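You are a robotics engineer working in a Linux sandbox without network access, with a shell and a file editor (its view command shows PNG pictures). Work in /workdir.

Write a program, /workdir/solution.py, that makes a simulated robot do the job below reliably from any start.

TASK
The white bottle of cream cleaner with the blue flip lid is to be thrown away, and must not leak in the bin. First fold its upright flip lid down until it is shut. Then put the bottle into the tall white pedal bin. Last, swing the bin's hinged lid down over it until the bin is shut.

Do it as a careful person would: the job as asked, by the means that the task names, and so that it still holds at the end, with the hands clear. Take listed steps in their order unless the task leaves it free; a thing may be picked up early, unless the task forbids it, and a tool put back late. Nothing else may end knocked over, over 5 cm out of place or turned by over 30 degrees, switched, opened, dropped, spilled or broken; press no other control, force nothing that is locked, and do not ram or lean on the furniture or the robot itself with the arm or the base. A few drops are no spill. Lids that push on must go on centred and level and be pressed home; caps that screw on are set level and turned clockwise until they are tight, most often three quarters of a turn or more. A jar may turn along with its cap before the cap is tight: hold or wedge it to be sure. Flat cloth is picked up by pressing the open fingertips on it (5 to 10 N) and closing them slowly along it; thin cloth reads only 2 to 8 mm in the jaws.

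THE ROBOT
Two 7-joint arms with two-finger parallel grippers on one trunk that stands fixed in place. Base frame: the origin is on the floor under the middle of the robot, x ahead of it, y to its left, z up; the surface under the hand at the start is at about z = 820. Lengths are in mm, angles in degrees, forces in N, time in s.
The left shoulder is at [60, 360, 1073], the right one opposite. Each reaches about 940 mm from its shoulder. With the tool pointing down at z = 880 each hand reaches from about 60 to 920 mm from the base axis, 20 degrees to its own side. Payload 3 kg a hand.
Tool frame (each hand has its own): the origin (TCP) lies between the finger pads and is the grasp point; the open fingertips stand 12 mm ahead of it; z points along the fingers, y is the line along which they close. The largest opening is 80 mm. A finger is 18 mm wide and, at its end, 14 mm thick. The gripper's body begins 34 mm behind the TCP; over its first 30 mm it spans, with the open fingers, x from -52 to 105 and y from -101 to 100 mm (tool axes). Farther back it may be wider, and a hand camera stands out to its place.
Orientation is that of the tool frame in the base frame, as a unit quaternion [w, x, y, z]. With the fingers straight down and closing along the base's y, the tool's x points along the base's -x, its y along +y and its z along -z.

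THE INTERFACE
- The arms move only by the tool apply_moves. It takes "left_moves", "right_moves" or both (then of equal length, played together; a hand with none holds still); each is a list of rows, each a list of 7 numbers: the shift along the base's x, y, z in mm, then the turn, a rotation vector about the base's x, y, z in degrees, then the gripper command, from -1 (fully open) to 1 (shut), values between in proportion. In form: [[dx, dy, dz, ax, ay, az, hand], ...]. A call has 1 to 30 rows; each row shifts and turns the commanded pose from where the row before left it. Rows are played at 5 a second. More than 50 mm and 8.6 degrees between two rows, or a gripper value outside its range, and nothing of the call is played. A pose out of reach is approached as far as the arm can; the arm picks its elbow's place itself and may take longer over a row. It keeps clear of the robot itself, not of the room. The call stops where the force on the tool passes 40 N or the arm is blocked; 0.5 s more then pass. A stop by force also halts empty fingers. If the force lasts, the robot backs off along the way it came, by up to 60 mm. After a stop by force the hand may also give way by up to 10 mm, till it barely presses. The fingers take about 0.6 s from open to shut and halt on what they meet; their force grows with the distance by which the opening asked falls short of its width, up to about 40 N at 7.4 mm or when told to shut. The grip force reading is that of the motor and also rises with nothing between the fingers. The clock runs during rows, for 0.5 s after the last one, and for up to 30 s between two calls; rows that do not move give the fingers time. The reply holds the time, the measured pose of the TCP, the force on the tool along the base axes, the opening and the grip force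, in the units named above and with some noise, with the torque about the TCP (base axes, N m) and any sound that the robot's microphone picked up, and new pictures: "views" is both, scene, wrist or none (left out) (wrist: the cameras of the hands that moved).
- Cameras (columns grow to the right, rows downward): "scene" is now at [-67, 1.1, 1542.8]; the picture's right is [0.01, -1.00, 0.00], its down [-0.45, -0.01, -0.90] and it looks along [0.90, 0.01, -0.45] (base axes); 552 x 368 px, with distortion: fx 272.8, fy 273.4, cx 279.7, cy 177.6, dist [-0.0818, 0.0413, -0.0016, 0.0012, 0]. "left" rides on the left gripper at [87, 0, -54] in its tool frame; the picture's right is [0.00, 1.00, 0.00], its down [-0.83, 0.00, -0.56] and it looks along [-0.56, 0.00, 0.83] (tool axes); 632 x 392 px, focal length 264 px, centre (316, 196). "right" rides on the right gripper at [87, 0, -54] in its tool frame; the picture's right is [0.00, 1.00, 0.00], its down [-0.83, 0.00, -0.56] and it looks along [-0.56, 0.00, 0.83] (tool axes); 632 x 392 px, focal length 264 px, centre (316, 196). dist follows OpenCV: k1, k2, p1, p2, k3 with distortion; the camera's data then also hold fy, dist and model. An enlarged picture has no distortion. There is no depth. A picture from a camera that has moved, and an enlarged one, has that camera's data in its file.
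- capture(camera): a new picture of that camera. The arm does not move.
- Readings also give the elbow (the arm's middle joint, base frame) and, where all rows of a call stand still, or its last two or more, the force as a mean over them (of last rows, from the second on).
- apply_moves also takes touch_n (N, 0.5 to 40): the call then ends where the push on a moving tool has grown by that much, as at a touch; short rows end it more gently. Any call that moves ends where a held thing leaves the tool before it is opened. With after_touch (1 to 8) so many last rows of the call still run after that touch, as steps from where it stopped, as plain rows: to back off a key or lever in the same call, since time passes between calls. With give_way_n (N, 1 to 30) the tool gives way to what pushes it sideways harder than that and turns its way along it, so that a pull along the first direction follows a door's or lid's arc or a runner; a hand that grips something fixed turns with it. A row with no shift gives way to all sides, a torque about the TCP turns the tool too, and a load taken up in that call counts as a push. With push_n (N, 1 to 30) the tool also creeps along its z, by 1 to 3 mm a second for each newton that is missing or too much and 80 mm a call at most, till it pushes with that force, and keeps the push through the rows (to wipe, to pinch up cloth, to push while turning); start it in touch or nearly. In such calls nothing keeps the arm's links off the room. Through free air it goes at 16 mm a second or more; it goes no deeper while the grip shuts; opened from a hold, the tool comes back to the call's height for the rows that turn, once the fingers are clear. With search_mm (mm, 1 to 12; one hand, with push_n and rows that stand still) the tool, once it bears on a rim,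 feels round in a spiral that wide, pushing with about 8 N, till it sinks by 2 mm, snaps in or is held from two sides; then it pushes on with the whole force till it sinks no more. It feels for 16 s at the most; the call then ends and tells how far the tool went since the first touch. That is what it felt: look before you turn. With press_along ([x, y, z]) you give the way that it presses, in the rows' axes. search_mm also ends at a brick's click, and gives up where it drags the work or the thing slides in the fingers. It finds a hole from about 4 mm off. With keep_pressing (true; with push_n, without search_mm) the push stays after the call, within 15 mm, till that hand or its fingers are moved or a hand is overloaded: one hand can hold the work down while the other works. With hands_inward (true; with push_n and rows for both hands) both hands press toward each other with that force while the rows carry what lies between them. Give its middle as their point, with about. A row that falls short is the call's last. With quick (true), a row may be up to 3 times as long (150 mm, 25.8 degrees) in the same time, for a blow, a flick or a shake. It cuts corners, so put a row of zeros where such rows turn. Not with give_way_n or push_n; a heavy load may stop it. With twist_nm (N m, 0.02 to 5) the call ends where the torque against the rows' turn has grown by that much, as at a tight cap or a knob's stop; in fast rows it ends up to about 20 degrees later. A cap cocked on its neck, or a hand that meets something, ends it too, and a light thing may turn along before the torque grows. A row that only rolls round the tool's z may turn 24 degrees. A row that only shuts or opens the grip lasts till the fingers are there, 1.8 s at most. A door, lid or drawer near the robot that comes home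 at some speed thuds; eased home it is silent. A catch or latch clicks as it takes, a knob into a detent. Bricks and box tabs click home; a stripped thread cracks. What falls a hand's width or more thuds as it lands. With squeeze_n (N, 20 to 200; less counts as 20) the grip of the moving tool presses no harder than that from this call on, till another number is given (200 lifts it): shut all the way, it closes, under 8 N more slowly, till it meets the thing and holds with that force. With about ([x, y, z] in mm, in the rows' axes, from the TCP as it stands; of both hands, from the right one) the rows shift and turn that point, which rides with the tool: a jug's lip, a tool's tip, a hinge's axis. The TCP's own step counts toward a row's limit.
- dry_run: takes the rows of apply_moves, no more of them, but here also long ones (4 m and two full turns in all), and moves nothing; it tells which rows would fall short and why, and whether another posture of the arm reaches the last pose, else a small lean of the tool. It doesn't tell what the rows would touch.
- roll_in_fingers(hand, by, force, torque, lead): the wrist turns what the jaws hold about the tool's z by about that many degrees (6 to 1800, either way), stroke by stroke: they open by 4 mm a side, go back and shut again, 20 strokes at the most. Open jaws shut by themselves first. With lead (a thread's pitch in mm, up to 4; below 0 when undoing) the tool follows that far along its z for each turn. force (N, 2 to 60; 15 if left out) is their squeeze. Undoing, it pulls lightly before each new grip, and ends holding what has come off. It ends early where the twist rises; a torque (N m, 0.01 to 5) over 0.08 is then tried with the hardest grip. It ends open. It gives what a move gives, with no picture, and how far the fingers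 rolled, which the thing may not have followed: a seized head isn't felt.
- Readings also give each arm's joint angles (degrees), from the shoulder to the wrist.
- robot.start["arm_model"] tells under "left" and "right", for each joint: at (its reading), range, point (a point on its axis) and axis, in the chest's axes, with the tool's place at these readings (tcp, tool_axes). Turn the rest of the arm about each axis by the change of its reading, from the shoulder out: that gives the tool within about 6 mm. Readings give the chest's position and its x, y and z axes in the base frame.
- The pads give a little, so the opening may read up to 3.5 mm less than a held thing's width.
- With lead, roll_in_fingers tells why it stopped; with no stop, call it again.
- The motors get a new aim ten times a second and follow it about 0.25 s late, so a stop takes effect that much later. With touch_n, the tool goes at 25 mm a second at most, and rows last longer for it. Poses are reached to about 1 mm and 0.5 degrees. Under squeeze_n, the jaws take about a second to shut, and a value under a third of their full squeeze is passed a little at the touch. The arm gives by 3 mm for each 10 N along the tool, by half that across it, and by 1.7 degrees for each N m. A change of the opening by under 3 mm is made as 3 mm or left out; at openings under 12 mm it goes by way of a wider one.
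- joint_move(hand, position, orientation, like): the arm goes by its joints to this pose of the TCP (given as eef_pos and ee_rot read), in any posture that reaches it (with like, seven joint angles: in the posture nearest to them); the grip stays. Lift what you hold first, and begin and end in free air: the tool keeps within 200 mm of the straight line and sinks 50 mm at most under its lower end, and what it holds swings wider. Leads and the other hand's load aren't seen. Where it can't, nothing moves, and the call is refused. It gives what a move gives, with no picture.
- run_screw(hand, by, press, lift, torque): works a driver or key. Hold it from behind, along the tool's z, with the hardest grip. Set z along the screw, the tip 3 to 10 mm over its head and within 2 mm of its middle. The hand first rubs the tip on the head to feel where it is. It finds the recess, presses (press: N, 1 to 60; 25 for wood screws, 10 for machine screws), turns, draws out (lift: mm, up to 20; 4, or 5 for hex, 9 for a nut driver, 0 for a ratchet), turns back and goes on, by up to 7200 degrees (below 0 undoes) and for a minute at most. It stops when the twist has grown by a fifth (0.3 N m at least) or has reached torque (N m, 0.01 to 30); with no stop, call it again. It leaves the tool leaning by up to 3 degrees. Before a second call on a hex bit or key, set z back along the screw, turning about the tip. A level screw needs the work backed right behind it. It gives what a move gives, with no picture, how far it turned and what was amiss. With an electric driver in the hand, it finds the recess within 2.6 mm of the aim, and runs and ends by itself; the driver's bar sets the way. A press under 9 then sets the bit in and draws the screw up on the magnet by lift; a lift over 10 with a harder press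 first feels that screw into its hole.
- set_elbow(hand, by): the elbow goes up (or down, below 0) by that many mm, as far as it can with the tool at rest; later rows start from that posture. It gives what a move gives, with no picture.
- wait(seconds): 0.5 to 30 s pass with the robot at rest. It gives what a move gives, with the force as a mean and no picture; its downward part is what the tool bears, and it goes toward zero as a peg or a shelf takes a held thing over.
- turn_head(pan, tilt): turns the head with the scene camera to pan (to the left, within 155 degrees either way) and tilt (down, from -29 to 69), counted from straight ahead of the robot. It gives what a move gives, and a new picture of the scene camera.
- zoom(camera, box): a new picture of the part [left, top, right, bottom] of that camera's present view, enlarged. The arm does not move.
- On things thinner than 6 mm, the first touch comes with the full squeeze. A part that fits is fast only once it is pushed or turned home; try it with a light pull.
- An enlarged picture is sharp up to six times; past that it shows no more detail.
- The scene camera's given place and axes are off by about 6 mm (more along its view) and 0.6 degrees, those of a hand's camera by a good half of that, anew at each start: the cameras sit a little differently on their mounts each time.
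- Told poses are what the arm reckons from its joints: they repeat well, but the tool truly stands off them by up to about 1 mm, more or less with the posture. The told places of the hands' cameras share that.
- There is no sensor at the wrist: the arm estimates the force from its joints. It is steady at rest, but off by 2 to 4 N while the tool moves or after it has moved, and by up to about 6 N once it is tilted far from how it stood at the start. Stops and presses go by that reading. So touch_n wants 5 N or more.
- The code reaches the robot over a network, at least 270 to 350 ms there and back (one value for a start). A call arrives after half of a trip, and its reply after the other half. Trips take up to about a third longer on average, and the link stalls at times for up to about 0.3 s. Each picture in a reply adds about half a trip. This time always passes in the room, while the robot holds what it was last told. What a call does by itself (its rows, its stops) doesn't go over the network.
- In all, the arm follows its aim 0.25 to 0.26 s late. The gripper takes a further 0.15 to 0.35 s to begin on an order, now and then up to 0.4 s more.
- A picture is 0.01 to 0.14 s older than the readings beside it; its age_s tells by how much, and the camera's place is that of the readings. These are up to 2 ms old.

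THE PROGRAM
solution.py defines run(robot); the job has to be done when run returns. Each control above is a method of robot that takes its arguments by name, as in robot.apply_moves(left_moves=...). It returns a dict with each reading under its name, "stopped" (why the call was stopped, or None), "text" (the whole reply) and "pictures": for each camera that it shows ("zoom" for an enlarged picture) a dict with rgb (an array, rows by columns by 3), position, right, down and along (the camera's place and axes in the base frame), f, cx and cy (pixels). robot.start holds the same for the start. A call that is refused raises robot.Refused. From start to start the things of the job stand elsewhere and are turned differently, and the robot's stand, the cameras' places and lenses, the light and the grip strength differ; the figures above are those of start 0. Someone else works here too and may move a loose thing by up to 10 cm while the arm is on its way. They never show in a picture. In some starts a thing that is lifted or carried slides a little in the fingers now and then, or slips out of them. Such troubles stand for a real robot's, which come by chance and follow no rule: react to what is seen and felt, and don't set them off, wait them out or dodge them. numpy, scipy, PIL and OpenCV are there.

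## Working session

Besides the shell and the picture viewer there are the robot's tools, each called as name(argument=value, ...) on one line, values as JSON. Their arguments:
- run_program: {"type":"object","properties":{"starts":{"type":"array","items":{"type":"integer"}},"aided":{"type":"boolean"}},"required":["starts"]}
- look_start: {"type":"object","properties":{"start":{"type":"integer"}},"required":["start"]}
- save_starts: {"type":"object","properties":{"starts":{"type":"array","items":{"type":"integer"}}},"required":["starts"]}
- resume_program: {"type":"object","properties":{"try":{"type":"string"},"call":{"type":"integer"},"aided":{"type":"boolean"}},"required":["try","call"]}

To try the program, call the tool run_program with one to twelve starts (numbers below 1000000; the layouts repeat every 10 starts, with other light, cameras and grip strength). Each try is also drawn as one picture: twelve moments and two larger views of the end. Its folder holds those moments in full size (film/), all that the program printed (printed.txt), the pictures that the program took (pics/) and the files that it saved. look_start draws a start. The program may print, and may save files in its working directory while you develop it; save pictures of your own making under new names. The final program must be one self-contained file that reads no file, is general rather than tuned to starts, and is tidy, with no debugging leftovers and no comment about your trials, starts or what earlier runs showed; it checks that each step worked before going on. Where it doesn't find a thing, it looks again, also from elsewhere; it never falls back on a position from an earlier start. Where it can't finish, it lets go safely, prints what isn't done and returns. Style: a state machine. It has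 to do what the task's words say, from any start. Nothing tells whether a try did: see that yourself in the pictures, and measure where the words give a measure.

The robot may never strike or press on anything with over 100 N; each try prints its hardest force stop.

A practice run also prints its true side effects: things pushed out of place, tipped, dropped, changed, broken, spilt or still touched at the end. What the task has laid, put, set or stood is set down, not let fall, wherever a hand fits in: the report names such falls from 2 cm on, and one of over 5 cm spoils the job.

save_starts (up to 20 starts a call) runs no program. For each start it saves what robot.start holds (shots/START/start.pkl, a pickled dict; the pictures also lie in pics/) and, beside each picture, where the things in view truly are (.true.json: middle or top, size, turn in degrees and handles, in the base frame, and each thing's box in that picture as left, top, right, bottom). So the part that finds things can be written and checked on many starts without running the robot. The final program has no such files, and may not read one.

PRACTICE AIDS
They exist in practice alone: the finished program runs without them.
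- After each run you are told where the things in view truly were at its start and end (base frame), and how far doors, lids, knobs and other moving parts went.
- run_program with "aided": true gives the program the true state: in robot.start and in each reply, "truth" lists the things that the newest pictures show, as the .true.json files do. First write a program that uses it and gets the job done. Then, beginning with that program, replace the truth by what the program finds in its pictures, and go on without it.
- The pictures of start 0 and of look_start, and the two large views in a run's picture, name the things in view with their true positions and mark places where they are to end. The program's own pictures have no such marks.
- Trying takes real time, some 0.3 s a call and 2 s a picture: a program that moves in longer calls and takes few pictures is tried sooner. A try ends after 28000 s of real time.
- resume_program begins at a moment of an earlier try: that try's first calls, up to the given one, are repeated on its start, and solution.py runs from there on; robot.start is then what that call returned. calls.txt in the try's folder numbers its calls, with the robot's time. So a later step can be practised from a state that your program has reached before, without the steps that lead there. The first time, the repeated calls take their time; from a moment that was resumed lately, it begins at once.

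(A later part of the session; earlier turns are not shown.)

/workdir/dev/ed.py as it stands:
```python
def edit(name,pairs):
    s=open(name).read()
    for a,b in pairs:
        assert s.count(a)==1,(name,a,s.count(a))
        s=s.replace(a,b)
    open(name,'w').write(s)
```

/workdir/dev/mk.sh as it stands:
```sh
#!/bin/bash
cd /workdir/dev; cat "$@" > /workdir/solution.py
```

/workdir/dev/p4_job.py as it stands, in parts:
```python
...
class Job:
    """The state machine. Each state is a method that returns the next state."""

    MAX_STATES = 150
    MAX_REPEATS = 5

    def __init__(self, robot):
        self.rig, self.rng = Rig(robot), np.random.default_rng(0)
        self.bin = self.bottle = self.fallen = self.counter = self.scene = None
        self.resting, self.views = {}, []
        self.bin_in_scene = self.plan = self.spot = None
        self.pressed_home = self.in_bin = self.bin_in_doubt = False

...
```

run_program(starts=[310,311,312,313,314,315,316,317,318,319], aided=false)

```text
start 310: the program ran to its end; ended at 154 s after 61 calls; force stops 0; side effects: none; picture: runs/051_start310/film.png
truly, at the start (base frame, mm): cream cleaner flip lid middle [629.0, -266.0, 1046.0], turned to 100.0 degrees (shut 0.0, open 150.0); cream cleaner middle [621.0, -292.0, 923.0], turned -17.0 degrees; pedal bin middle [684.0, 177.0, 992.0], turned 5.0 degrees; pedal bin lid middle [671.0, 324.0, 1294.0], turned to 94.0 degrees (shut 0.0, open 94.0)
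truly, at the end (base frame, mm): cream cleaner flip lid middle [691.0, 176.0, 1054.0], turned to -0.0 degrees (shut 0.0, open 150.0); cream cleaner middle [691.0, 177.0, 947.0], turned 46.0 degrees; pedal bin middle [684.0, 177.0, 992.0], turned 5.0 degrees; pedal bin lid middle [684.0, 176.0, 1183.0], turned to -0.0 degrees (shut 0.0, open 94.0)
truly, parts that move: cream cleaner flip lid turns from 0 (shut) to 150 (open) degrees: 100 at the start, -0 to 100 on the way, -0 at the end; pedal bin lid turns from 0 (shut) to 94 (open) degrees: 94 at the start, -0 to 94 on the way, -0 at the end; pedal turns from 0 (shut) to 6 (open) degrees: -0 at the start, -0 to -0 on the way, -0 at the end; kitchen scale tare button slides from 0 (shut) to 2 (open) mm: -0 at the start, -0 to -0 on the way, -0 at the end; top drawer of the left unit slides from 0 (shut) to 635 (open) mm: 0 at the start, 0 to 0 on the way, 0 at the end; rice cooker heat dial turns from 210 (shut) to 0 (open) degrees: 210 at the start, 210 to 210 on the way, 210 at the end
Done.

start 311: the program ran to its end; ended at 183 s after 62 calls; force stops 0; side effects: none; picture: runs/051_start311/film.png
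truly, at the start (base frame, mm): cream cleaner flip lid middle [744.0, -149.0, 1046.0], turned to 100.0 degrees (shut 0.0, open 150.0); cream cleaner middle [718.0, -158.0, 923.0], turned -72.0 degrees; pedal bin middle [742.0, 44.0, 992.0], turned -176.0 degrees; pedal bin lid middle [752.0, -104.0, 1294.0], turned to 94.0 degrees (shut 0.0, open 94.0)
truly, at the end (base frame, mm): cream cleaner flip lid middle [760.0, 60.0, 1054.0], turned to -0.0 degrees (shut 0.0, open 150.0); cream cleaner middle [760.0, 60.0, 947.0], turned -83.0 degrees; pedal bin middle [742.0, 44.0, 992.0], turned -176.0 degrees; pedal bin lid middle [742.0, 45.0, 1183.0], turned to -0.0 degrees (shut 0.0, open 94.0)
truly, parts that move: cream cleaner flip lid turns from 0 (shut) to 150 (open) degrees: 100 at the start, -0 to 100 on the way, -0 at the end; pedal bin lid turns from 0 (shut) to 94 (open) degrees: 94 at the start, -0 to 94 on the way, -0 at the end; kitchen scale tare button slides from 0 (shut) to 2 (open) mm: -0 at the start, -0 to -0 on the way, -0 at the end; pedal turns from 0 (shut) to 6 (open) degrees: -0 at the start, -0 to -0 on the way, -0 at the end; top drawer of the left unit slides from 0 (shut) to 635 (open) mm: 0 at the start, 0 to 0 on the way, 0 at the end; rice cooker heat dial turns from 210 (shut) to 0 (open) degrees: 210 at the start, 210 to 210 on the way, 210 at the end
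Done.

start 312: the program ran to its end; ended at 108 s after 41 calls; force stops 0; side effects: none; picture: runs/051_start312/film.png
truly, at the start (base frame, mm): cream cleaner flip lid middle [420.0, -313.0, 1046.0], turned to 100.0 degrees (shut 0.0, open 150.0); cream cleaner middle [429.0, -287.0, 923.0], turned 161.0 degrees; pedal bin middle [500.0, 140.0, 992.0], turned -90.0 degrees; pedal bin lid middle [648.0, 140.0, 1294.0], turned to 94.0 degrees (shut 0.0, open 94.0); spice jar middle [875.0, 253.0, 1620.0], turned -82.0 degrees; kettle lid middle [881.0, 545.0, 1035.0], turned to -0.0 degrees (shut 0.0, open 82.0)
truly, at the end (base frame, mm): cream cleaner flip lid middle [500.0, 140.0, 1054.0], turned to -0.0 degrees (shut 0.0, open 150.0); cream cleaner middle [499.0, 140.0, 947.0], turned 143.0 degrees; pedal bin middle [500.0, 140.0, 992.0], turned -90.0 degrees; pedal bin lid middle [499.0, 140.0, 1183.0], turned to -0.0 degrees (shut 0.0, open 94.0); measuring jug middle [400.0, 505.0, 892.0], turned -90.0 degrees
truly, parts that move: cream cleaner flip lid turns from 0 (shut) to 150 (open) degrees: 100 at the start, -0 to 100 on the way, -0 at the end; pedal bin lid turns from 0 (shut) to 94 (open) degrees: 94 at the start, -0 to 94 on the way, -0 at the end; kettle lid turns from 0 (shut) to 82 (open) degrees: -0 at the start, -0 to -0 on the way, -0 at the end; kitchen scale tare button slides from 0 (shut) to 2 (open) mm: -0 at the start, -0 to -0 on the way, -0 at the end; top drawer of the left unit slides from 0 (shut) to 635 (open) mm: 0 at the start, 0 to 0 on the way, 0 at the end; pedal turns from 0 (shut) to 6 (open) degrees: -0 at the start, -0 to -0 on the way, -0 at the end; rice cooker heat dial turns from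 210 (shut) to 0 (open) degrees: 210 at the start, 210 to 210 on the way, 210 at the end
Done.

start 313: the program ran to its end; ended at 111 s after 42 calls; force stops 0; side effects: none; picture: runs/051_start313/film.png
truly, at the start (base frame, mm): cream cleaner flip lid middle [472.0, -211.0, 1046.0], turned to 100.0 degrees (shut 0.0, open 150.0); cream cleaner middle [491.0, -191.0, 923.0], turned 137.0 degrees; pedal bin middle [500.0, 190.0, 992.0], turned -90.0 degrees; pedal bin lid middle [648.0, 190.0, 1294.0], turned to 94.0 degrees (shut 0.0, open 94.0); saucepan lid middle [632.0, -550.0, 935.0], turned 0.0 degrees; spice jar middle [875.0, 303.0, 1620.0], turned -82.0 degrees; rice cooker lid middle [883.0, 250.0, 1035.0], turned -90.0 degrees; spice jar middle [871.0, 240.0, 1620.0], turned -99.0 degrees
truly, at the end (base frame, mm): cream cleaner flip lid middle [500.0, 205.0, 1054.0], turned to -0.0 degrees (shut 0.0, open 150.0); cream cleaner middle [500.0, 204.0, 947.0], turned -156.0 degrees; pedal bin middle [500.0, 190.0, 992.0], turned -90.0 degrees; pedal bin lid middle [499.0, 190.0, 1183.0], turned to -0.0 degrees (shut 0.0, open 94.0); measuring jug middle [400.0, 555.0, 892.0], turned -90.0 degrees
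truly, parts that move: cream cleaner flip lid turns from 0 (shut) to 150 (open) degrees: 100 at the start, -0 to 100 on the way, -0 at the end; pedal bin lid turns from 0 (shut) to 94 (open) degrees: 94 at the start, -0 to 94 on the way, -0 at the end; kitchen scale tare button slides from 0 (shut) to 2 (open) mm: -0 at the start, -0 to -0 on the way, -0 at the end; top drawer of the left unit slides from 0 (shut) to 635 (open) mm: 0 at the start, 0 to 0 on the way, 0 at the end; pedal turns from 0 (shut) to 6 (open) degrees: -0 at the start, -0 to -0 on the way, -0 at the end; rice cooker heat dial turns from 210 (shut) to 0 (open) degrees: 210 at the start, 210 to 210 on the way, 210 at the end
Done.

start 314: the program ran to its end; ended at 181 s after 68 calls; force stops 0; side effects: none; picture: runs/051_start314/film.png
truly, at the start (base frame, mm): cream cleaner flip lid middle [716.0, -317.0, 1046.0], turned to 100.0 degrees (shut 0.0, open 150.0); cream cleaner middle [727.0, -292.0, 923.0], turned 156.0 degrees; pedal bin middle [670.0, 237.0, 992.0], turned -96.0 degrees; pedal bin lid middle [817.0, 221.0, 1294.0], turned to 94.0 degrees (shut 0.0, open 94.0)
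truly, at the end (base frame, mm): cream cleaner flip lid middle [676.0, 241.0, 1054.0], turned to -0.0 degrees (shut 0.0, open 150.0); cream cleaner middle [676.0, 241.0, 947.0], turned 151.0 degrees; pedal bin middle [670.0, 237.0, 992.0], turned -96.0 degrees; pedal bin lid middle [669.0, 237.0, 1183.0], turned to -0.0 degrees (shut 0.0, open 94.0)
truly, parts that move: cream cleaner flip lid turns from 0 (shut) to 150 (open) degrees: 100 at the start, -0 to 100 on the way, -0 at the end; pedal bin lid turns from 0 (shut) to 94 (open) degrees: 94 at the start, -0 to 94 on the way, -0 at the end; kitchen scale tare button slides from 0 (shut) to 2 (open) mm: -0 at the start, -0 to -0 on the way, -0 at the end; top drawer of the left unit slides from 0 (shut) to 635 (open) mm: 0 at the start, 0 to 0 on the way, 0 at the end; pedal turns from 0 (shut) to 6 (open) degrees: -0 at the start, -0 to -0 on the way, -0 at the end; rice cooker heat dial turns from 210 (shut) to 0 (open) degrees: 210 at the start, 210 to 210 on the way, 210 at the end
Done.

start 315: the program ran to its end; ended at 145 s after 49 calls; force stops 0; side effects: none; picture: runs/051_start315/film.png
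truly, at the start (base frame, mm): cream cleaner flip lid middle [495.0, -189.0, 1046.0], turned to 100.0 degrees (shut 0.0, open 150.0); cream cleaner middle [519.0, -177.0, 923.0], turned 116.0 degrees; pedal bin middle [700.0, 190.0, 992.0], turned -90.0 degrees; pedal bin lid middle [848.0, 190.0, 1294.0], turned to 94.0 degrees (shut 0.0, open 94.0)
truly, at the end (base frame, mm): cream cleaner flip lid middle [707.0, 197.0, 1054.0], turned to -0.0 degrees (shut 0.0, open 150.0); cream cleaner middle [707.0, 197.0, 947.0], turned 176.0 degrees; pedal bin middle [700.0, 190.0, 992.0], turned -90.0 degrees; pedal bin lid middle [699.0, 190.0, 1183.0], turned to -0.0 degrees (shut 0.0, open 94.0)
truly, parts that move: cream cleaner flip lid turns from 0 (shut) to 150 (open) degrees: 100 at the start, -0 to 100 on the way, -0 at the end; pedal bin lid turns from 0 (shut) to 94 (open) degrees: 94 at the start, -0 to 94 on the way, -0 at the end; kitchen scale tare button slides from 0 (shut) to 2 (open) mm: -0 at the start, -0 to -0 on the way, -0 at the end; pedal turns from 0 (shut) to 6 (open) degrees: -0 at the start, -0 to -0 on the way, -0 at the end; rice cooker heat dial turns from 210 (shut) to 0 (open) degrees: 210 at the start, 210 to 210 on the way, 210 at the end
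Done.

start 316: the program ran to its end; ended at 287 s after 118 calls; force stops 0; side effects: none; picture: runs/051_start316/film.png
truly, at the start (base frame, mm): cream cleaner flip lid middle [717.0, -219.0, 1046.0], turned to 100.0 degrees (shut 0.0, open 150.0); cream cleaner middle [696.0, -202.0, 923.0], turned -129.0 degrees; pedal bin middle [680.0, 86.0, 992.0], turned -11.0 degrees; pedal bin lid middle [707.0, 231.0, 1294.0], turned to 94.0 degrees (shut 0.0, open 94.0)
truly, at the end (base frame, mm): cream cleaner flip lid middle [686.0, 101.0, 1054.0], turned to -0.0 degrees (shut 0.0, open 150.0); cream cleaner middle [686.0, 101.0, 947.0], turned -42.0 degrees; pedal bin middle [680.0, 86.0, 992.0], turned -11.0 degrees; pedal bin lid middle [680.0, 85.0, 1183.0], turned to -0.0 degrees (shut 0.0, open 94.0)
truly, parts that move: cream cleaner flip lid turns from 0 (shut) to 150 (open) degrees: 100 at the start, -0 to 100 on the way, -0 at the end; pedal bin lid turns from 0 (shut) to 94 (open) degrees: 94 at the start, -0 to 94 on the way, -0 at the end; pedal turns from 0 (shut) to 6 (open) degrees: -0 at the start, -0 to -0 on the way, -0 at the end; kitchen scale tare button slides from 0 (shut) to 2 (open) mm: -0 at the start, -0 to -0 on the way, -0 at the end; top drawer of the left unit slides from 0 (shut) to 635 (open) mm: 0 at the start, 0 to 0 on the way, 0 at the end; rice cooker heat dial turns from 210 (shut) to 0 (open) degrees: 210 at the start, 210 to 210 on the way, 210 at the end
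Setback in put_in_bin: the bottle slipped out
Setback in put_in_bin: the bottle slipped out
Setback in put_in_bin: the bottle slipped out
Done.

start 317: the program ran to its end; ended at 105 s after 40 calls; force stops 0; side effects: none; picture: runs/051_start317/film.png
truly, at the start (base frame, mm): cream cleaner flip lid middle [459.0, -282.0, 1046.0], turned to 100.0 degrees (shut 0.0, open 150.0); cream cleaner middle [476.0, -260.0, 923.0], turned 142.0 degrees; pedal bin middle [484.0, 119.0, 992.0], turned 176.0 degrees; pedal bin lid middle [475.0, -29.0, 1294.0], turned to 94.0 degrees (shut 0.0, open 94.0)
truly, at the end (base frame, mm): cream cleaner flip lid middle [492.0, 133.0, 1054.0], turned to -0.0 degrees (shut 0.0, open 150.0); cream cleaner middle [492.0, 133.0, 947.0], turned -177.0 degrees; pedal bin middle [484.0, 119.0, 992.0], turned 176.0 degrees; pedal bin lid middle [484.0, 120.0, 1183.0], turned to -0.0 degrees (shut 0.0, open 94.0)
truly, parts that move: cream cleaner flip lid turns from 0 (shut) to 150 (open) degrees: 100 at the start, -0 to 100 on the way, -0 at the end; pedal bin lid turns from 0 (shut) to 94 (open) degrees: 94 at the start, -0 to 94 on the way, -0 at the end; kitchen scale tare button slides from 0 (shut) to 2 (open) mm: -0 at the start, -0 to -0 on the way, -0 at the end; top drawer of the left unit slides from 0 (shut) to 635 (open) mm: 0 at the start, 0 to 0 on the way, 0 at the end; pedal turns from 0 (shut) to 6 (open) degrees: -0 at the start, -0 to -0 on the way, -0 at the end; rice cooker heat dial turns from 210 (shut) to 0 (open) degrees: 210 at the start, 210 to 210 on the way, 210 at the end
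Done.

start 318: the program ran to its end; ended at 111 s after 43 calls; force stops 0; side effects: none; picture: runs/051_start318/film.png
truly, at the start (base frame, mm): cream cleaner flip lid middle [396.0, -29.0, 1046.0], turned to 100.0 degrees (shut 0.0, open 150.0); cream cleaner middle [413.0, -51.0, 923.0], turned 38.0 degrees; pedal bin middle [550.0, 140.0, 992.0], turned -90.0 degrees; pedal bin lid middle [698.0, 140.0, 1294.0], turned to 94.0 degrees (shut 0.0, open 94.0)
truly, at the end (base frame, mm): cream cleaner flip lid middle [548.0, 150.0, 1054.0], turned to -0.0 degrees (shut 0.0, open 150.0); cream cleaner middle [548.0, 150.0, 947.0], turned 149.0 degrees; pedal bin middle [550.0, 140.0, 992.0], turned -90.0 degrees; pedal bin lid middle [549.0, 140.0, 1183.0], turned to -0.0 degrees (shut 0.0, open 94.0); measuring jug middle [450.0, 505.0, 892.0], turned -90.0 degrees
truly, parts that move: cream cleaner flip lid turns from 0 (shut) to 150 (open) degrees: 100 at the start, -0 to 100 on the way, -0 at the end; pedal bin lid turns from 0 (shut) to 94 (open) degrees: 94 at the start, -0 to 94 on the way, -0 at the end; pedal turns from 0 (shut) to 6 (open) degrees: -0 at the start, -0 to -0 on the way, -0 at the end; kitchen scale tare button slides from 0 (shut) to 2 (open) mm: -0 at the start, -0 to -0 on the way, -0 at the end
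Done.

start 319: the program ran to its end; ended at 115 s after 42 calls; force stops 0; side effects: none; picture: runs/051_start319/film.png
truly, at the start (base frame, mm): cream cleaner flip lid middle [467.0, -176.0, 1046.0], turned to 100.0 degrees (shut 0.0, open 150.0); cream cleaner middle [492.0, -186.0, 923.0], turned 69.0 degrees; pedal bin middle [600.0, 140.0, 992.0], turned -90.0 degrees; pedal bin lid middle [748.0, 140.0, 1294.0], turned to 94.0 degrees (shut 0.0, open 94.0)
truly, at the end (base frame, mm): cream cleaner flip lid middle [603.0, 149.0, 1054.0], turned to -0.0 degrees (shut 0.0, open 150.0); cream cleaner middle [602.0, 149.0, 947.0], turned 119.0 degrees; pedal bin middle [600.0, 140.0, 992.0], turned -90.0 degrees; pedal bin lid middle [599.0, 140.0, 1183.0], turned to -0.0 degrees (shut 0.0, open 94.0)
truly, parts that move: cream cleaner flip lid turns from 0 (shut) to 150 (open) degrees: 100 at the start, -0 to 100 on the way, -0 at the end; pedal bin lid turns from 0 (shut) to 94 (open) degrees: 94 at the start, -0 to 94 on the way, -0 at the end; kitchen scale tare button slides from 0 (shut) to 2 (open) mm: -0 at the start, -0 to -0 on the way, -0 at the end; pedal turns from 0 (shut) to 6 (open) degrees: -0 at the start, -0 to -0 on the way, -0 at the end
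Done.
```

View /workdir/runs/051_start316/film.png

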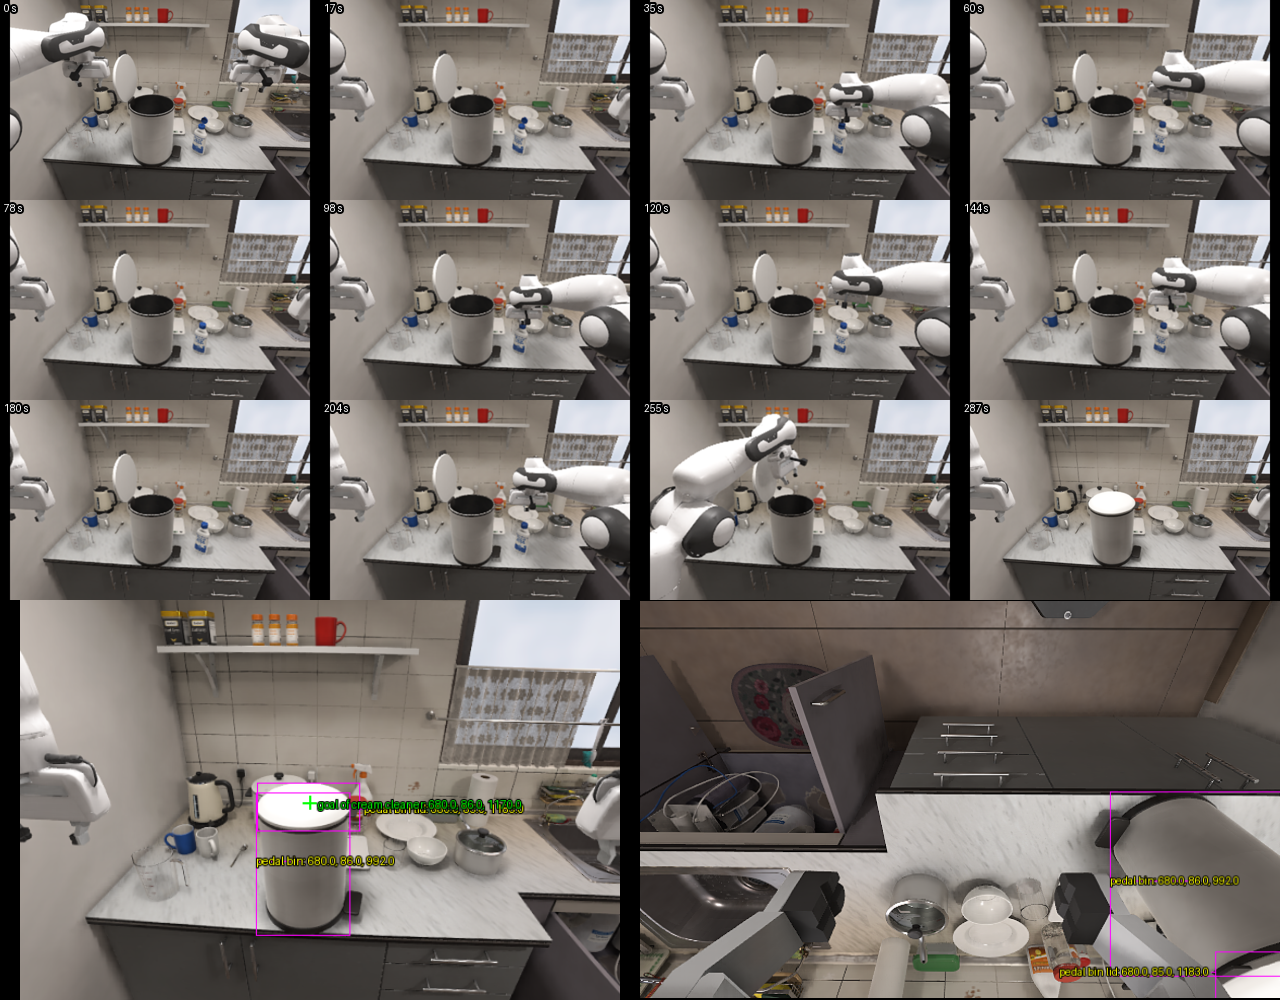

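```bash
cd /workdir; awk '{printf "%s:%s ", $1, substr($4,1,3)}' runs/051_start316/calls.txt; echo; ls runs/051_start316/pics | grep png | tr '\n' ' '
```

```text
1:app 2:app 3:cap 4:zoo 5:app 6:cap 7:app 8:cap 9:zoo 10:app 11:cap 12:app 13:app 14:app 15:app 16:app 17:app 18:app 19:cap 20:app 21:cap 22:app 23:cap 24:app 25:app 26:app 27:app 28:app 29:cap 30:zoo 31:app 32:cap 33:app 34:cap 35:zoo 36:app 37:cap 38:app 39:app 40:app 41:app 42:app 43:app 44:app 45:cap 46:app 47:cap 48:app 49:cap 50:app 51:app 52:app 53:app 54:app 55:cap 56:zoo 57:app 58:cap 59:app 60:cap 61:zoo 62:app 63:cap 64:app 65:app 66:app 67:app 68:app 69:app 70:app 71:cap 72:app 73:cap 74:app 75:cap 76:app 77:app 78:app 79:app 80:app 81:cap 82:zoo 83:app 84:cap 85:app 86:cap 87:zoo 88:app 89:cap 90:app 91:app 92:app 93:app 94:app 95:app 96:app 97:cap 98:app 99:cap 100:cap 101:app 102:app 103:app 104:app 105:app 106:app 107:app 108:app 109:app 110:cap 111:app 112:app 113:app 114:app 115:app 116:app 117:app 118:cap 
000_left.png 000_right.png 000_scene.png 004_scene.png 005_zoom.png 008_left.png 011_scene.png 012_zoom.png 015_right.png 026_right.png 029_right.png 031_scene.png 039_scene.png 040_zoom.png 043_left.png 046_scene.png 047_zoom.png 050_right.png 060_right.png 063_right.png 065_scene.png 072_scene.png 073_zoom.png 075_left.png 078_scene.png 079_zoom.png 081_right.png 091_right.png 094_right.png 096_scene.png 103_scene.png 104_zoom.png 106_left.png 109_scene.png 110_zoom.png 112_right.png 122_right.png 124_right.png 125_scene.png 137_left.png 147_scene.png 
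```

```bash
cd /workdir/dev; python - <<'E'
from ed import edit
edit('p4_job.py', [("MAX_STATES = 150","MAX_STATES = 200"),("MAX_REPEATS = 5","MAX_REPEATS = 8")])
E
./mk.sh p1_base.py p2_vision.py p3_plan.py p4_job.py; cp ../solution.py keep/solution_052.py; diff keep/solution_051.py ../solution.py
```

```text
1285,1286c1285,1286
<     MAX_STATES = 150
<     MAX_REPEATS = 5
---
>     MAX_STATES = 200
>     MAX_REPEATS = 8
```

run_program(starts=[1420,2531,3642,4753,5864,6975,7086,8197,9208,10319], aided=false)

```text
start 1420: the program ran to its end; ended at 151 s after 61 calls; force stops 0; side effects: none; picture: runs/052_start1420/film.png
truly, at the start (base frame, mm): cream cleaner flip lid middle [629.0, -266.0, 1046.0], turned to 100.0 degrees (shut 0.0, open 150.0); cream cleaner middle [621.0, -292.0, 923.0], turned -17.0 degrees; pedal bin middle [684.0, 177.0, 992.0], turned 5.0 degrees; pedal bin lid middle [671.0, 324.0, 1294.0], turned to 94.0 degrees (shut 0.0, open 94.0)
truly, at the end (base frame, mm): cream cleaner flip lid middle [695.0, 172.0, 1054.0], turned to -0.0 degrees (shut 0.0, open 150.0); cream cleaner middle [694.0, 172.0, 947.0], turned 37.0 degrees; pedal bin middle [684.0, 177.0, 992.0], turned 5.0 degrees; pedal bin lid middle [684.0, 176.0, 1183.0], turned to -0.0 degrees (shut 0.0, open 94.0)
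truly, parts that move: cream cleaner flip lid turns from 0 (shut) to 150 (open) degrees: 100 at the start, -0 to 100 on the way, -0 at the end; pedal bin lid turns from 0 (shut) to 94 (open) degrees: 94 at the start, -0 to 94 on the way, -0 at the end; pedal turns from 0 (shut) to 6 (open) degrees: -0 at the start, -0 to -0 on the way, -0 at the end; kitchen scale tare button slides from 0 (shut) to 2 (open) mm: -0 at the start, -0 to -0 on the way, -0 at the end; top drawer of the left unit slides from 0 (shut) to 635 (open) mm: 0 at the start, 0 to 0 on the way, 0 at the end; rice cooker heat dial turns from 210 (shut) to 0 (open) degrees: 210 at the start, 210 to 210 on the way, 210 at the end
Done.

start 2531: the program ran to its end; ended at 181 s after 63 calls; force stops 0; side effects: none; picture: runs/052_start2531/film.png
truly, at the start (base frame, mm): cream cleaner flip lid middle [744.0, -149.0, 1046.0], turned to 100.0 degrees (shut 0.0, open 150.0); cream cleaner middle [718.0, -158.0, 923.0], turned -72.0 degrees; pedal bin middle [742.0, 44.0, 992.0], turned -176.0 degrees; pedal bin lid middle [752.0, -104.0, 1294.0], turned to 94.0 degrees (shut 0.0, open 94.0)
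truly, at the end (base frame, mm): cream cleaner flip lid middle [760.0, 63.0, 1054.0], turned to -0.0 degrees (shut 0.0, open 150.0); cream cleaner middle [761.0, 64.0, 947.0], turned -69.0 degrees; pedal bin middle [742.0, 44.0, 992.0], turned -176.0 degrees; pedal bin lid middle [742.0, 45.0, 1183.0], turned to -0.0 degrees (shut 0.0, open 94.0)
truly, parts that move: cream cleaner flip lid turns from 0 (shut) to 150 (open) degrees: 100 at the start, -0 to 100 on the way, -0 at the end; pedal bin lid turns from 0 (shut) to 94 (open) degrees: 94 at the start, -0 to 94 on the way, -0 at the end; kitchen scale tare button slides from 0 (shut) to 2 (open) mm: -0 at the start, -0 to -0 on the way, -0 at the end; pedal turns from 0 (shut) to 6 (open) degrees: -0 at the start, -0 to -0 on the way, -0 at the end; top drawer of the left unit slides from 0 (shut) to 635 (open) mm: 0 at the start, 0 to 0 on the way, 0 at the end; rice cooker heat dial turns from 210 (shut) to 0 (open) degrees: 210 at the start, 210 to 210 on the way, 210 at the end
Done.

start 3642: the program ran to its end; ended at 108 s after 42 calls; force stops 0; side effects: none; picture: runs/052_start3642/film.png
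truly, at the start (base frame, mm): cream cleaner flip lid middle [420.0, -313.0, 1046.0], turned to 100.0 degrees (shut 0.0, open 150.0); cream cleaner middle [429.0, -287.0, 923.0], turned 161.0 degrees; pedal bin middle [500.0, 140.0, 992.0], turned -90.0 degrees; pedal bin lid middle [648.0, 140.0, 1294.0], turned to 94.0 degrees (shut 0.0, open 94.0); spice jar middle [875.0, 253.0, 1620.0], turned -82.0 degrees; kettle lid middle [881.0, 545.0, 1035.0], turned to -0.0 degrees (shut 0.0, open 82.0)
truly, at the end (base frame, mm): cream cleaner flip lid middle [505.0, 144.0, 1054.0], turned to -0.0 degrees (shut 0.0, open 150.0); cream cleaner middle [504.0, 144.0, 947.0], turned 168.0 degrees; pedal bin middle [500.0, 140.0, 992.0], turned -90.0 degrees; pedal bin lid middle [499.0, 140.0, 1183.0], turned to -0.0 degrees (shut 0.0, open 94.0); measuring jug middle [400.0, 505.0, 892.0], turned -90.0 degrees
truly, parts that move: cream cleaner flip lid turns from 0 (shut) to 150 (open) degrees: 100 at the start, -0 to 100 on the way, -0 at the end; pedal bin lid turns from 0 (shut) to 94 (open) degrees: 94 at the start, -0 to 94 on the way, -0 at the end; kettle lid turns from 0 (shut) to 82 (open) degrees: -0 at the start, -0 to -0 on the way, -0 at the end; kitchen scale tare button slides from 0 (shut) to 2 (open) mm: -0 at the start, -0 to -0 on the way, -0 at the end; top drawer of the left unit slides from 0 (shut) to 635 (open) mm: 0 at the start, 0 to 0 on the way, 0 at the end; pedal turns from 0 (shut) to 6 (open) degrees: -0 at the start, -0 to -0 on the way, -0 at the end; rice cooker heat dial turns from 210 (shut) to 0 (open) degrees: 210 at the start, 210 to 210 on the way, 210 at the end
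Done.

start 4753: the program ran to its end; ended at 107 s after 43 calls; force stops 0; side effects: none; picture: runs/052_start4753/film.png
truly, at the start (base frame, mm): cream cleaner flip lid middle [472.0, -211.0, 1046.0], turned to 100.0 degrees (shut 0.0, open 150.0); cream cleaner middle [491.0, -191.0, 923.0], turned 137.0 degrees; pedal bin middle [500.0, 190.0, 992.0], turned -90.0 degrees; pedal bin lid middle [648.0, 190.0, 1294.0], turned to 94.0 degrees (shut 0.0, open 94.0); saucepan lid middle [632.0, -550.0, 935.0], turned 0.0 degrees; spice jar middle [875.0, 303.0, 1620.0], turned -82.0 degrees; rice cooker lid middle [883.0, 250.0, 1035.0], turned -90.0 degrees; spice jar middle [871.0, 240.0, 1620.0], turned -99.0 degrees
truly, at the end (base frame, mm): cream cleaner flip lid middle [515.0, 184.0, 1054.0], turned to -0.0 degrees (shut 0.0, open 150.0); cream cleaner middle [514.0, 184.0, 947.0], turned 107.0 degrees; pedal bin middle [500.0, 190.0, 992.0], turned -90.0 degrees; pedal bin lid middle [499.0, 190.0, 1183.0], turned to -0.0 degrees (shut 0.0, open 94.0); measuring jug middle [400.0, 555.0, 892.0], turned -90.0 degrees
truly, parts that move: cream cleaner flip lid turns from 0 (shut) to 150 (open) degrees: 100 at the start, -0 to 100 on the way, -0 at the end; pedal bin lid turns from 0 (shut) to 94 (open) degrees: 94 at the start, -0 to 94 on the way, -0 at the end; kitchen scale tare button slides from 0 (shut) to 2 (open) mm: -0 at the start, -0 to -0 on the way, -0 at the end; top drawer of the left unit slides from 0 (shut) to 635 (open) mm: 0 at the start, 0 to 0 on the way, 0 at the end; pedal turns from 0 (shut) to 6 (open) degrees: -0 at the start, -0 to -0 on the way, -0 at the end; rice cooker heat dial turns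 from 210 (shut) to 0 (open) degrees: 210 at the start, 210 to 210 on the way, 210 at the end
Done.

start 5864: the program ran to its end; ended at 187 s after 71 calls; force stops 0; side effects: none; picture: runs/052_start5864/film.png
truly, at the start (base frame, mm): cream cleaner flip lid middle [716.0, -317.0, 1046.0], turned to 100.0 degrees (shut 0.0, open 150.0); cream cleaner middle [727.0, -292.0, 923.0], turned 156.0 degrees; pedal bin middle [670.0, 237.0, 992.0], turned -96.0 degrees; pedal bin lid middle [817.0, 221.0, 1294.0], turned to 94.0 degrees (shut 0.0, open 94.0)
truly, at the end (base frame, mm): cream cleaner flip lid middle [674.0, 244.0, 1054.0], turned to -0.0 degrees (shut 0.0, open 150.0); cream cleaner middle [675.0, 244.0, 947.0], turned -75.0 degrees; pedal bin middle [670.0, 237.0, 992.0], turned -96.0 degrees; pedal bin lid middle [669.0, 237.0, 1183.0], turned to -0.0 degrees (shut 0.0, open 94.0)
truly, parts that move: cream cleaner flip lid turns from 0 (shut) to 150 (open) degrees: 100 at the start, -0 to 100 on the way, -0 at the end; pedal bin lid turns from 0 (shut) to 94 (open) degrees: 94 at the start, -0 to 94 on the way, -0 at the end; kitchen scale tare button slides from 0 (shut) to 2 (open) mm: -0 at the start, -0 to -0 on the way, -0 at the end; top drawer of the left unit slides from 0 (shut) to 635 (open) mm: 0 at the start, 0 to 0 on the way, 0 at the end; pedal turns from 0 (shut) to 6 (open) degrees: -0 at the start, -0 to -0 on the way, -0 at the end; rice cooker heat dial turns from 210 (shut) to 0 (open) degrees: 210 at the start, 210 to 210 on the way, 210 at the end
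Done.

start 6975: the program ran to its end; ended at 138 s after 48 calls; force stops 0; side effects: none; picture: runs/052_start6975/film.png
truly, at the start (base frame, mm): cream cleaner flip lid middle [495.0, -189.0, 1046.0], turned to 100.0 degrees (shut 0.0, open 150.0); cream cleaner middle [519.0, -177.0, 923.0], turned 116.0 degrees; pedal bin middle [700.0, 190.0, 992.0], turned -90.0 degrees; pedal bin lid middle [848.0, 190.0, 1294.0], turned to 94.0 degrees (shut 0.0, open 94.0)
truly, at the end (base frame, mm): cream cleaner flip lid middle [705.0, 184.0, 1054.0], turned to -0.0 degrees (shut 0.0, open 150.0); cream cleaner middle [704.0, 184.0, 947.0], turned 74.0 degrees; pedal bin middle [700.0, 190.0, 992.0], turned -90.0 degrees; pedal bin lid middle [699.0, 190.0, 1183.0], turned to -0.0 degrees (shut 0.0, open 94.0)
truly, parts that move: cream cleaner flip lid turns from 0 (shut) to 150 (open) degrees: 100 at the start, -0 to 100 on the way, -0 at the end; pedal bin lid turns from 0 (shut) to 94 (open) degrees: 94 at the start, -0 to 94 on the way, -0 at the end; kitchen scale tare button slides from 0 (shut) to 2 (open) mm: -0 at the start, -0 to -0 on the way, -0 at the end; pedal turns from 0 (shut) to 6 (open) degrees: -0 at the start, -0 to -0 on the way, -0 at the end; rice cooker heat dial turns from 210 (shut) to 0 (open) degrees: 210 at the start, 210 to 210 on the way, 210 at the end
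Done.

start 7086: the program ran to its end; ended at 105 s after 41 calls; force stops 0; side effects: none; picture: runs/052_start7086/film.png
truly, at the start (base frame, mm): cream cleaner flip lid middle [717.0, -219.0, 1046.0], turned to 100.0 degrees (shut 0.0, open 150.0); cream cleaner middle [696.0, -202.0, 923.0], turned -129.0 degrees; pedal bin middle [680.0, 86.0, 992.0], turned -11.0 degrees; pedal bin lid middle [707.0, 231.0, 1294.0], turned to 94.0 degrees (shut 0.0, open 94.0)
truly, at the end (base frame, mm): cream cleaner flip lid middle [688.0, 93.0, 1054.0], turned to -0.0 degrees (shut 0.0, open 150.0); cream cleaner middle [688.0, 93.0, 947.0], turned -63.0 degrees; pedal bin middle [680.0, 86.0, 992.0], turned -11.0 degrees; pedal bin lid middle [680.0, 85.0, 1183.0], turned to -0.0 degrees (shut 0.0, open 94.0)
truly, parts that move: cream cleaner flip lid turns from 0 (shut) to 150 (open) degrees: 100 at the start, -0 to 100 on the way, -0 at the end; pedal bin lid turns from 0 (shut) to 94 (open) degrees: 94 at the start, -0 to 94 on the way, -0 at the end; pedal turns from 0 (shut) to 6 (open) degrees: -0 at the start, -0 to -0 on the way, -0 at the end; kitchen scale tare button slides from 0 (shut) to 2 (open) mm: -0 at the start, -0 to -0 on the way, -0 at the end; top drawer of the left unit slides from 0 (shut) to 635 (open) mm: 0 at the start, 0 to 0 on the way, 0 at the end; rice cooker heat dial turns from 210 (shut) to 0 (open) degrees: 210 at the start, 210 to 210 on the way, 210 at the end
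Done.

start 8197: the program ran to its end; ended at 153 s after 66 calls; force stops 0; side effects: none; picture: runs/052_start8197/film.png
truly, at the start (base frame, mm): cream cleaner flip lid middle [459.0, -282.0, 1046.0], turned to 100.0 degrees (shut 0.0, open 150.0); cream cleaner middle [476.0, -260.0, 923.0], turned 142.0 degrees; pedal bin middle [484.0, 119.0, 992.0], turned 176.0 degrees; pedal bin lid middle [475.0, -29.0, 1294.0], turned to 94.0 degrees (shut 0.0, open 94.0)
truly, at the end (base frame, mm): cream cleaner flip lid middle [481.0, 120.0, 1054.0], turned to -0.0 degrees (shut 0.0, open 150.0); cream cleaner middle [481.0, 119.0, 947.0], turned -177.0 degrees; pedal bin middle [484.0, 119.0, 992.0], turned 176.0 degrees; pedal bin lid middle [484.0, 120.0, 1183.0], turned to -0.0 degrees (shut 0.0, open 94.0)
truly, parts that move: cream cleaner flip lid turns from 0 (shut) to 150 (open) degrees: 100 at the start, -0 to 100 on the way, -0 at the end; pedal bin lid turns from 0 (shut) to 94 (open) degrees: 94 at the start, -0 to 94 on the way, -0 at the end; kitchen scale tare button slides from 0 (shut) to 2 (open) mm: -0 at the start, -0 to -0 on the way, -0 at the end; top drawer of the left unit slides from 0 (shut) to 635 (open) mm: 0 at the start, 0 to 0 on the way, 0 at the end; pedal turns from 0 (shut) to 6 (open) degrees: -0 at the start, -0 to -0 on the way, -0 at the end; rice cooker heat dial turns from 210 (shut) to 0 (open) degrees: 210 at the start, 210 to 210 on the way, 210 at the end
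Setback in put_in_bin: the bottle slipped out
Done.

start 9208: the program ran to its end; ended at 114 s after 42 calls; force stops 0; side effects: none; picture: runs/052_start9208/film.png
truly, at the start (base frame, mm): cream cleaner flip lid middle [396.0, -29.0, 1046.0], turned to 100.0 degrees (shut 0.0, open 150.0); cream cleaner middle [413.0, -51.0, 923.0], turned 38.0 degrees; pedal bin middle [550.0, 140.0, 992.0], turned -90.0 degrees; pedal bin lid middle [698.0, 140.0, 1294.0], turned to 94.0 degrees (shut 0.0, open 94.0)
truly, at the end (base frame, mm): cream cleaner flip lid middle [553.0, 142.0, 1054.0], turned to -0.0 degrees (shut 0.0, open 150.0); cream cleaner middle [553.0, 142.0, 947.0], turned -46.0 degrees; pedal bin middle [550.0, 140.0, 992.0], turned -90.0 degrees; pedal bin lid middle [549.0, 140.0, 1183.0], turned to -0.0 degrees (shut 0.0, open 94.0); measuring jug middle [450.0, 505.0, 892.0], turned -90.0 degrees
truly, parts that move: cream cleaner flip lid turns from 0 (shut) to 150 (open) degrees: 100 at the start, -0 to 100 on the way, -0 at the end; pedal bin lid turns from 0 (shut) to 94 (open) degrees: 94 at the start, -0 to 94 on the way, -0 at the end; pedal turns from 0 (shut) to 6 (open) degrees: -0 at the start, -0 to -0 on the way, -0 at the end; kitchen scale tare button slides from 0 (shut) to 2 (open) mm: -0 at the start, -0 to -0 on the way, -0 at the end; rice cooker heat dial turns from 210 (shut) to 0 (open) degrees: 210 at the start, 210 to 210 on the way, 210 at the end
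Done.

start 10319: the program ran to its end; ended at 253 s after 119 calls; force stops 0; side effects: none; picture: runs/052_start10319/film.png
truly, at the start (base frame, mm): cream cleaner flip lid middle [467.0, -176.0, 1046.0], turned to 100.0 degrees (shut 0.0, open 150.0); cream cleaner middle [492.0, -186.0, 923.0], turned 69.0 degrees; pedal bin middle [600.0, 140.0, 992.0], turned -90.0 degrees; pedal bin lid middle [748.0, 140.0, 1294.0], turned to 94.0 degrees (shut 0.0, open 94.0)
truly, at the end (base frame, mm): cream cleaner flip lid middle [599.0, 156.0, 1054.0], turned to -0.0 degrees (shut 0.0, open 150.0); cream cleaner middle [599.0, 156.0, 947.0], turned 165.0 degrees; pedal bin middle [600.0, 140.0, 992.0], turned -90.0 degrees; pedal bin lid middle [599.0, 140.0, 1183.0], turned to -0.0 degrees (shut 0.0, open 94.0)
truly, parts that move: cream cleaner flip lid turns from 0 (shut) to 150 (open) degrees: 100 at the start, -0 to 100 on the way, -0 at the end; pedal bin lid turns from 0 (shut) to 94 (open) degrees: 94 at the start, -0 to 94 on the way, -0 at the end; kitchen scale tare button slides from 0 (shut) to 2 (open) mm: -0 at the start, -0 to -0 on the way, -0 at the end; pedal turns from 0 (shut) to 6 (open) degrees: -0 at the start, -0 to -0 on the way, -0 at the end
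Setback in put_in_bin: the bottle slipped out
Setback in put_in_bin: the bottle slipped out
Setback in put_in_bin: the bottle slipped out
Done.
```

View /workdir/runs/052_start10319/film.png

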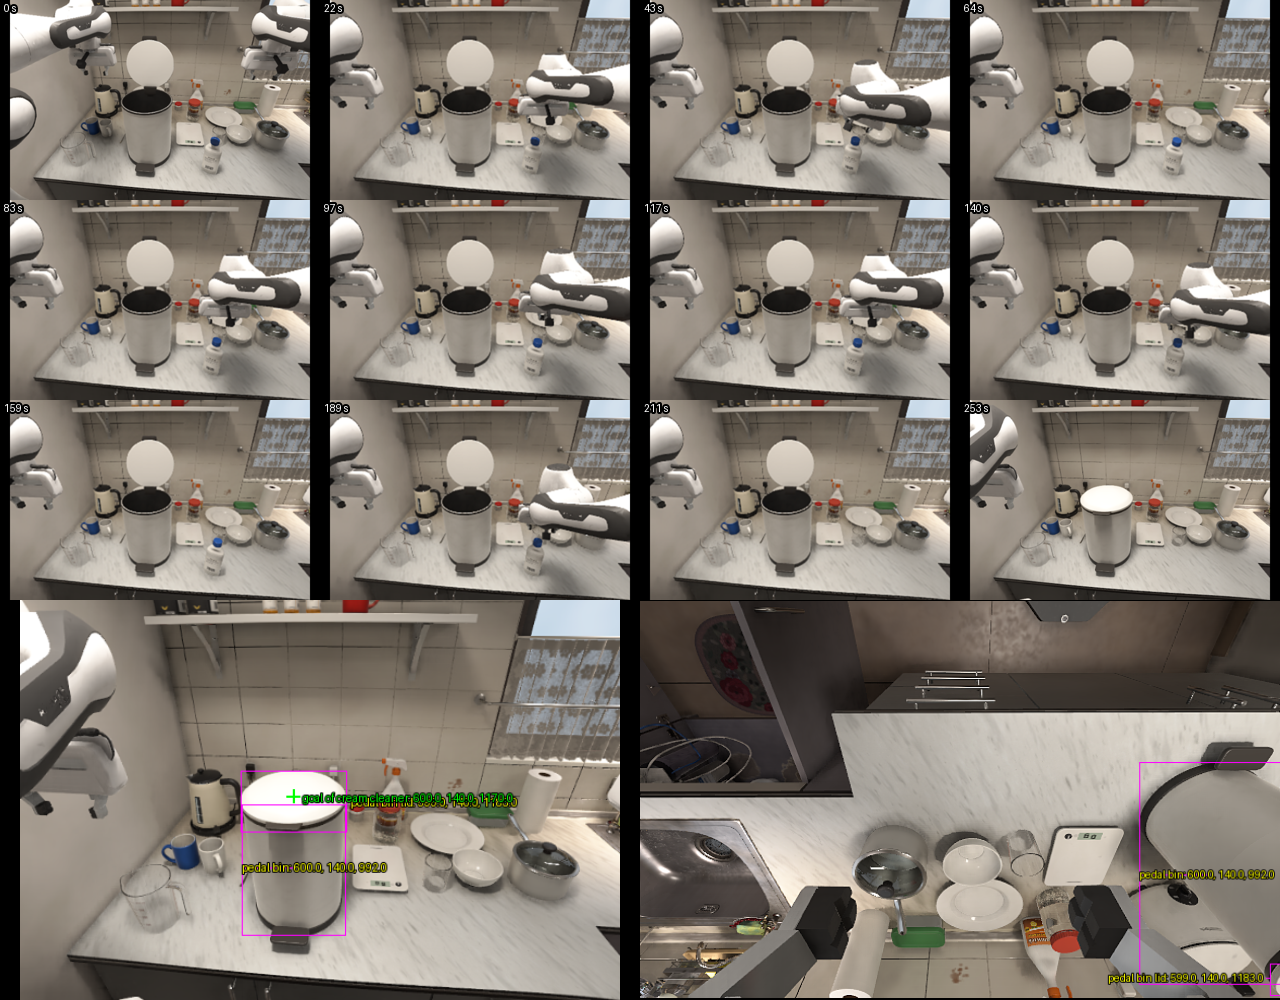

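View /workdir/runs/052_start8197/film.png

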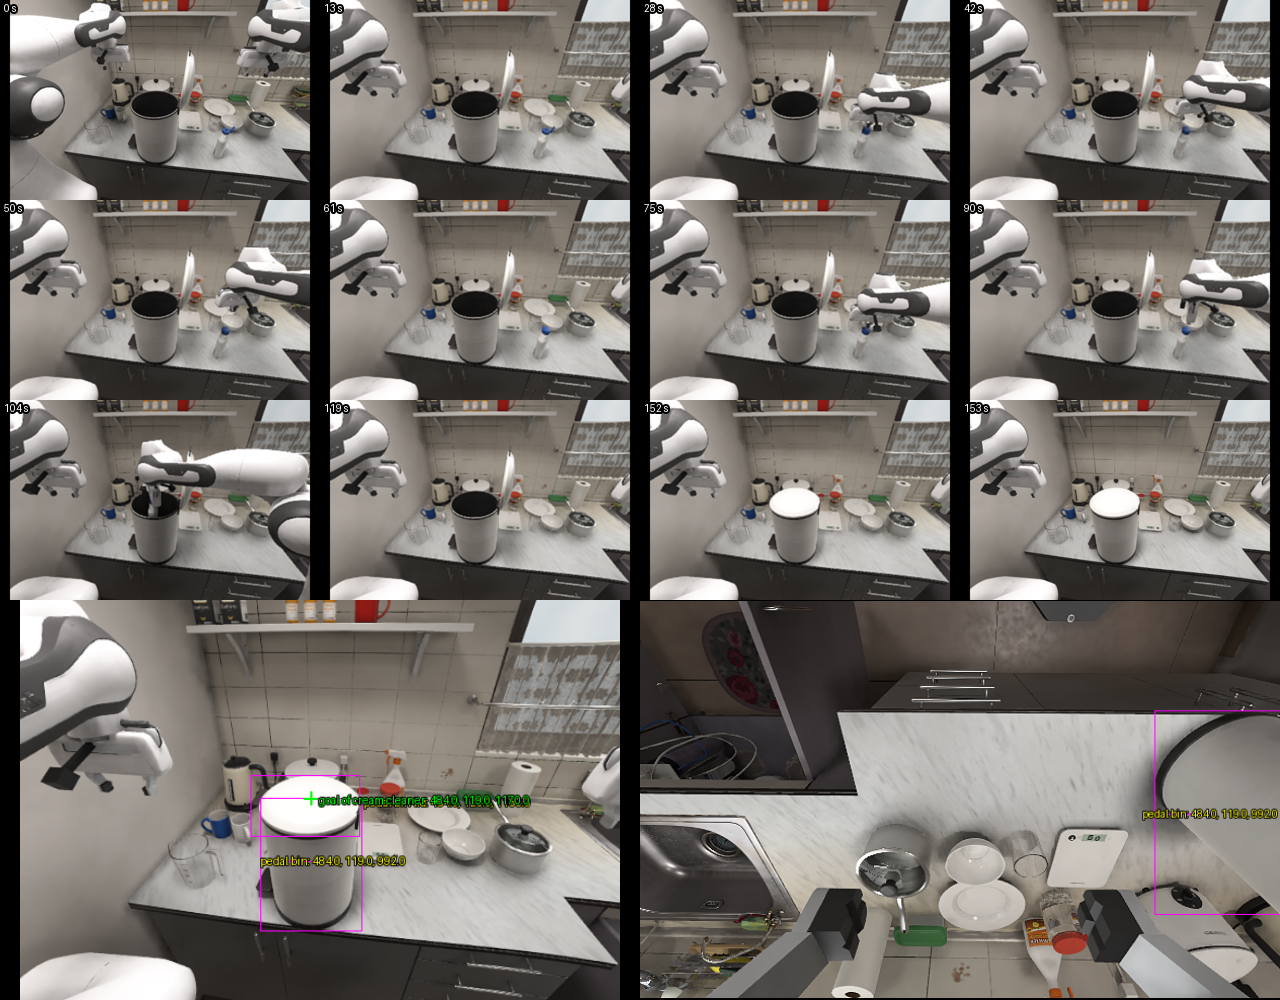

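```bash
cd /workdir; cmp solution.py runs/052_start10319/solution.py && echo same; grep -n "truth\|open(\|pickle\|import " solution.py; for s in 10319 8197; do awk '{printf "%s ", substr($4,1,1)}' runs/052_start$s/calls.txt; echo; done
```

```text
same
6:from contextlib import suppress
7:from dataclasses import dataclass, replace
9:import cv2
10:import numpy as np
11:from scipy import ndimage, optimize
12:from scipy.spatial.transform import Rotation
a a c z a c a c z a c a a a a a a a c a c a c a a a a a c z a c a c z a c a a a a a a a c a c a c a a a a a c z a c a c z a c a a a a a a a c a c a c a a a a a c z a c a c z a c a a a a a a a c a c a c a a a a a a a a c a a a a a a a a c 
a a c z a c a c z a c a a a a a a a c a c c a a a a a c z a c a c z a c a a a a a a a c a c a c a a a a a a a a a c a a a a a a a c 
```

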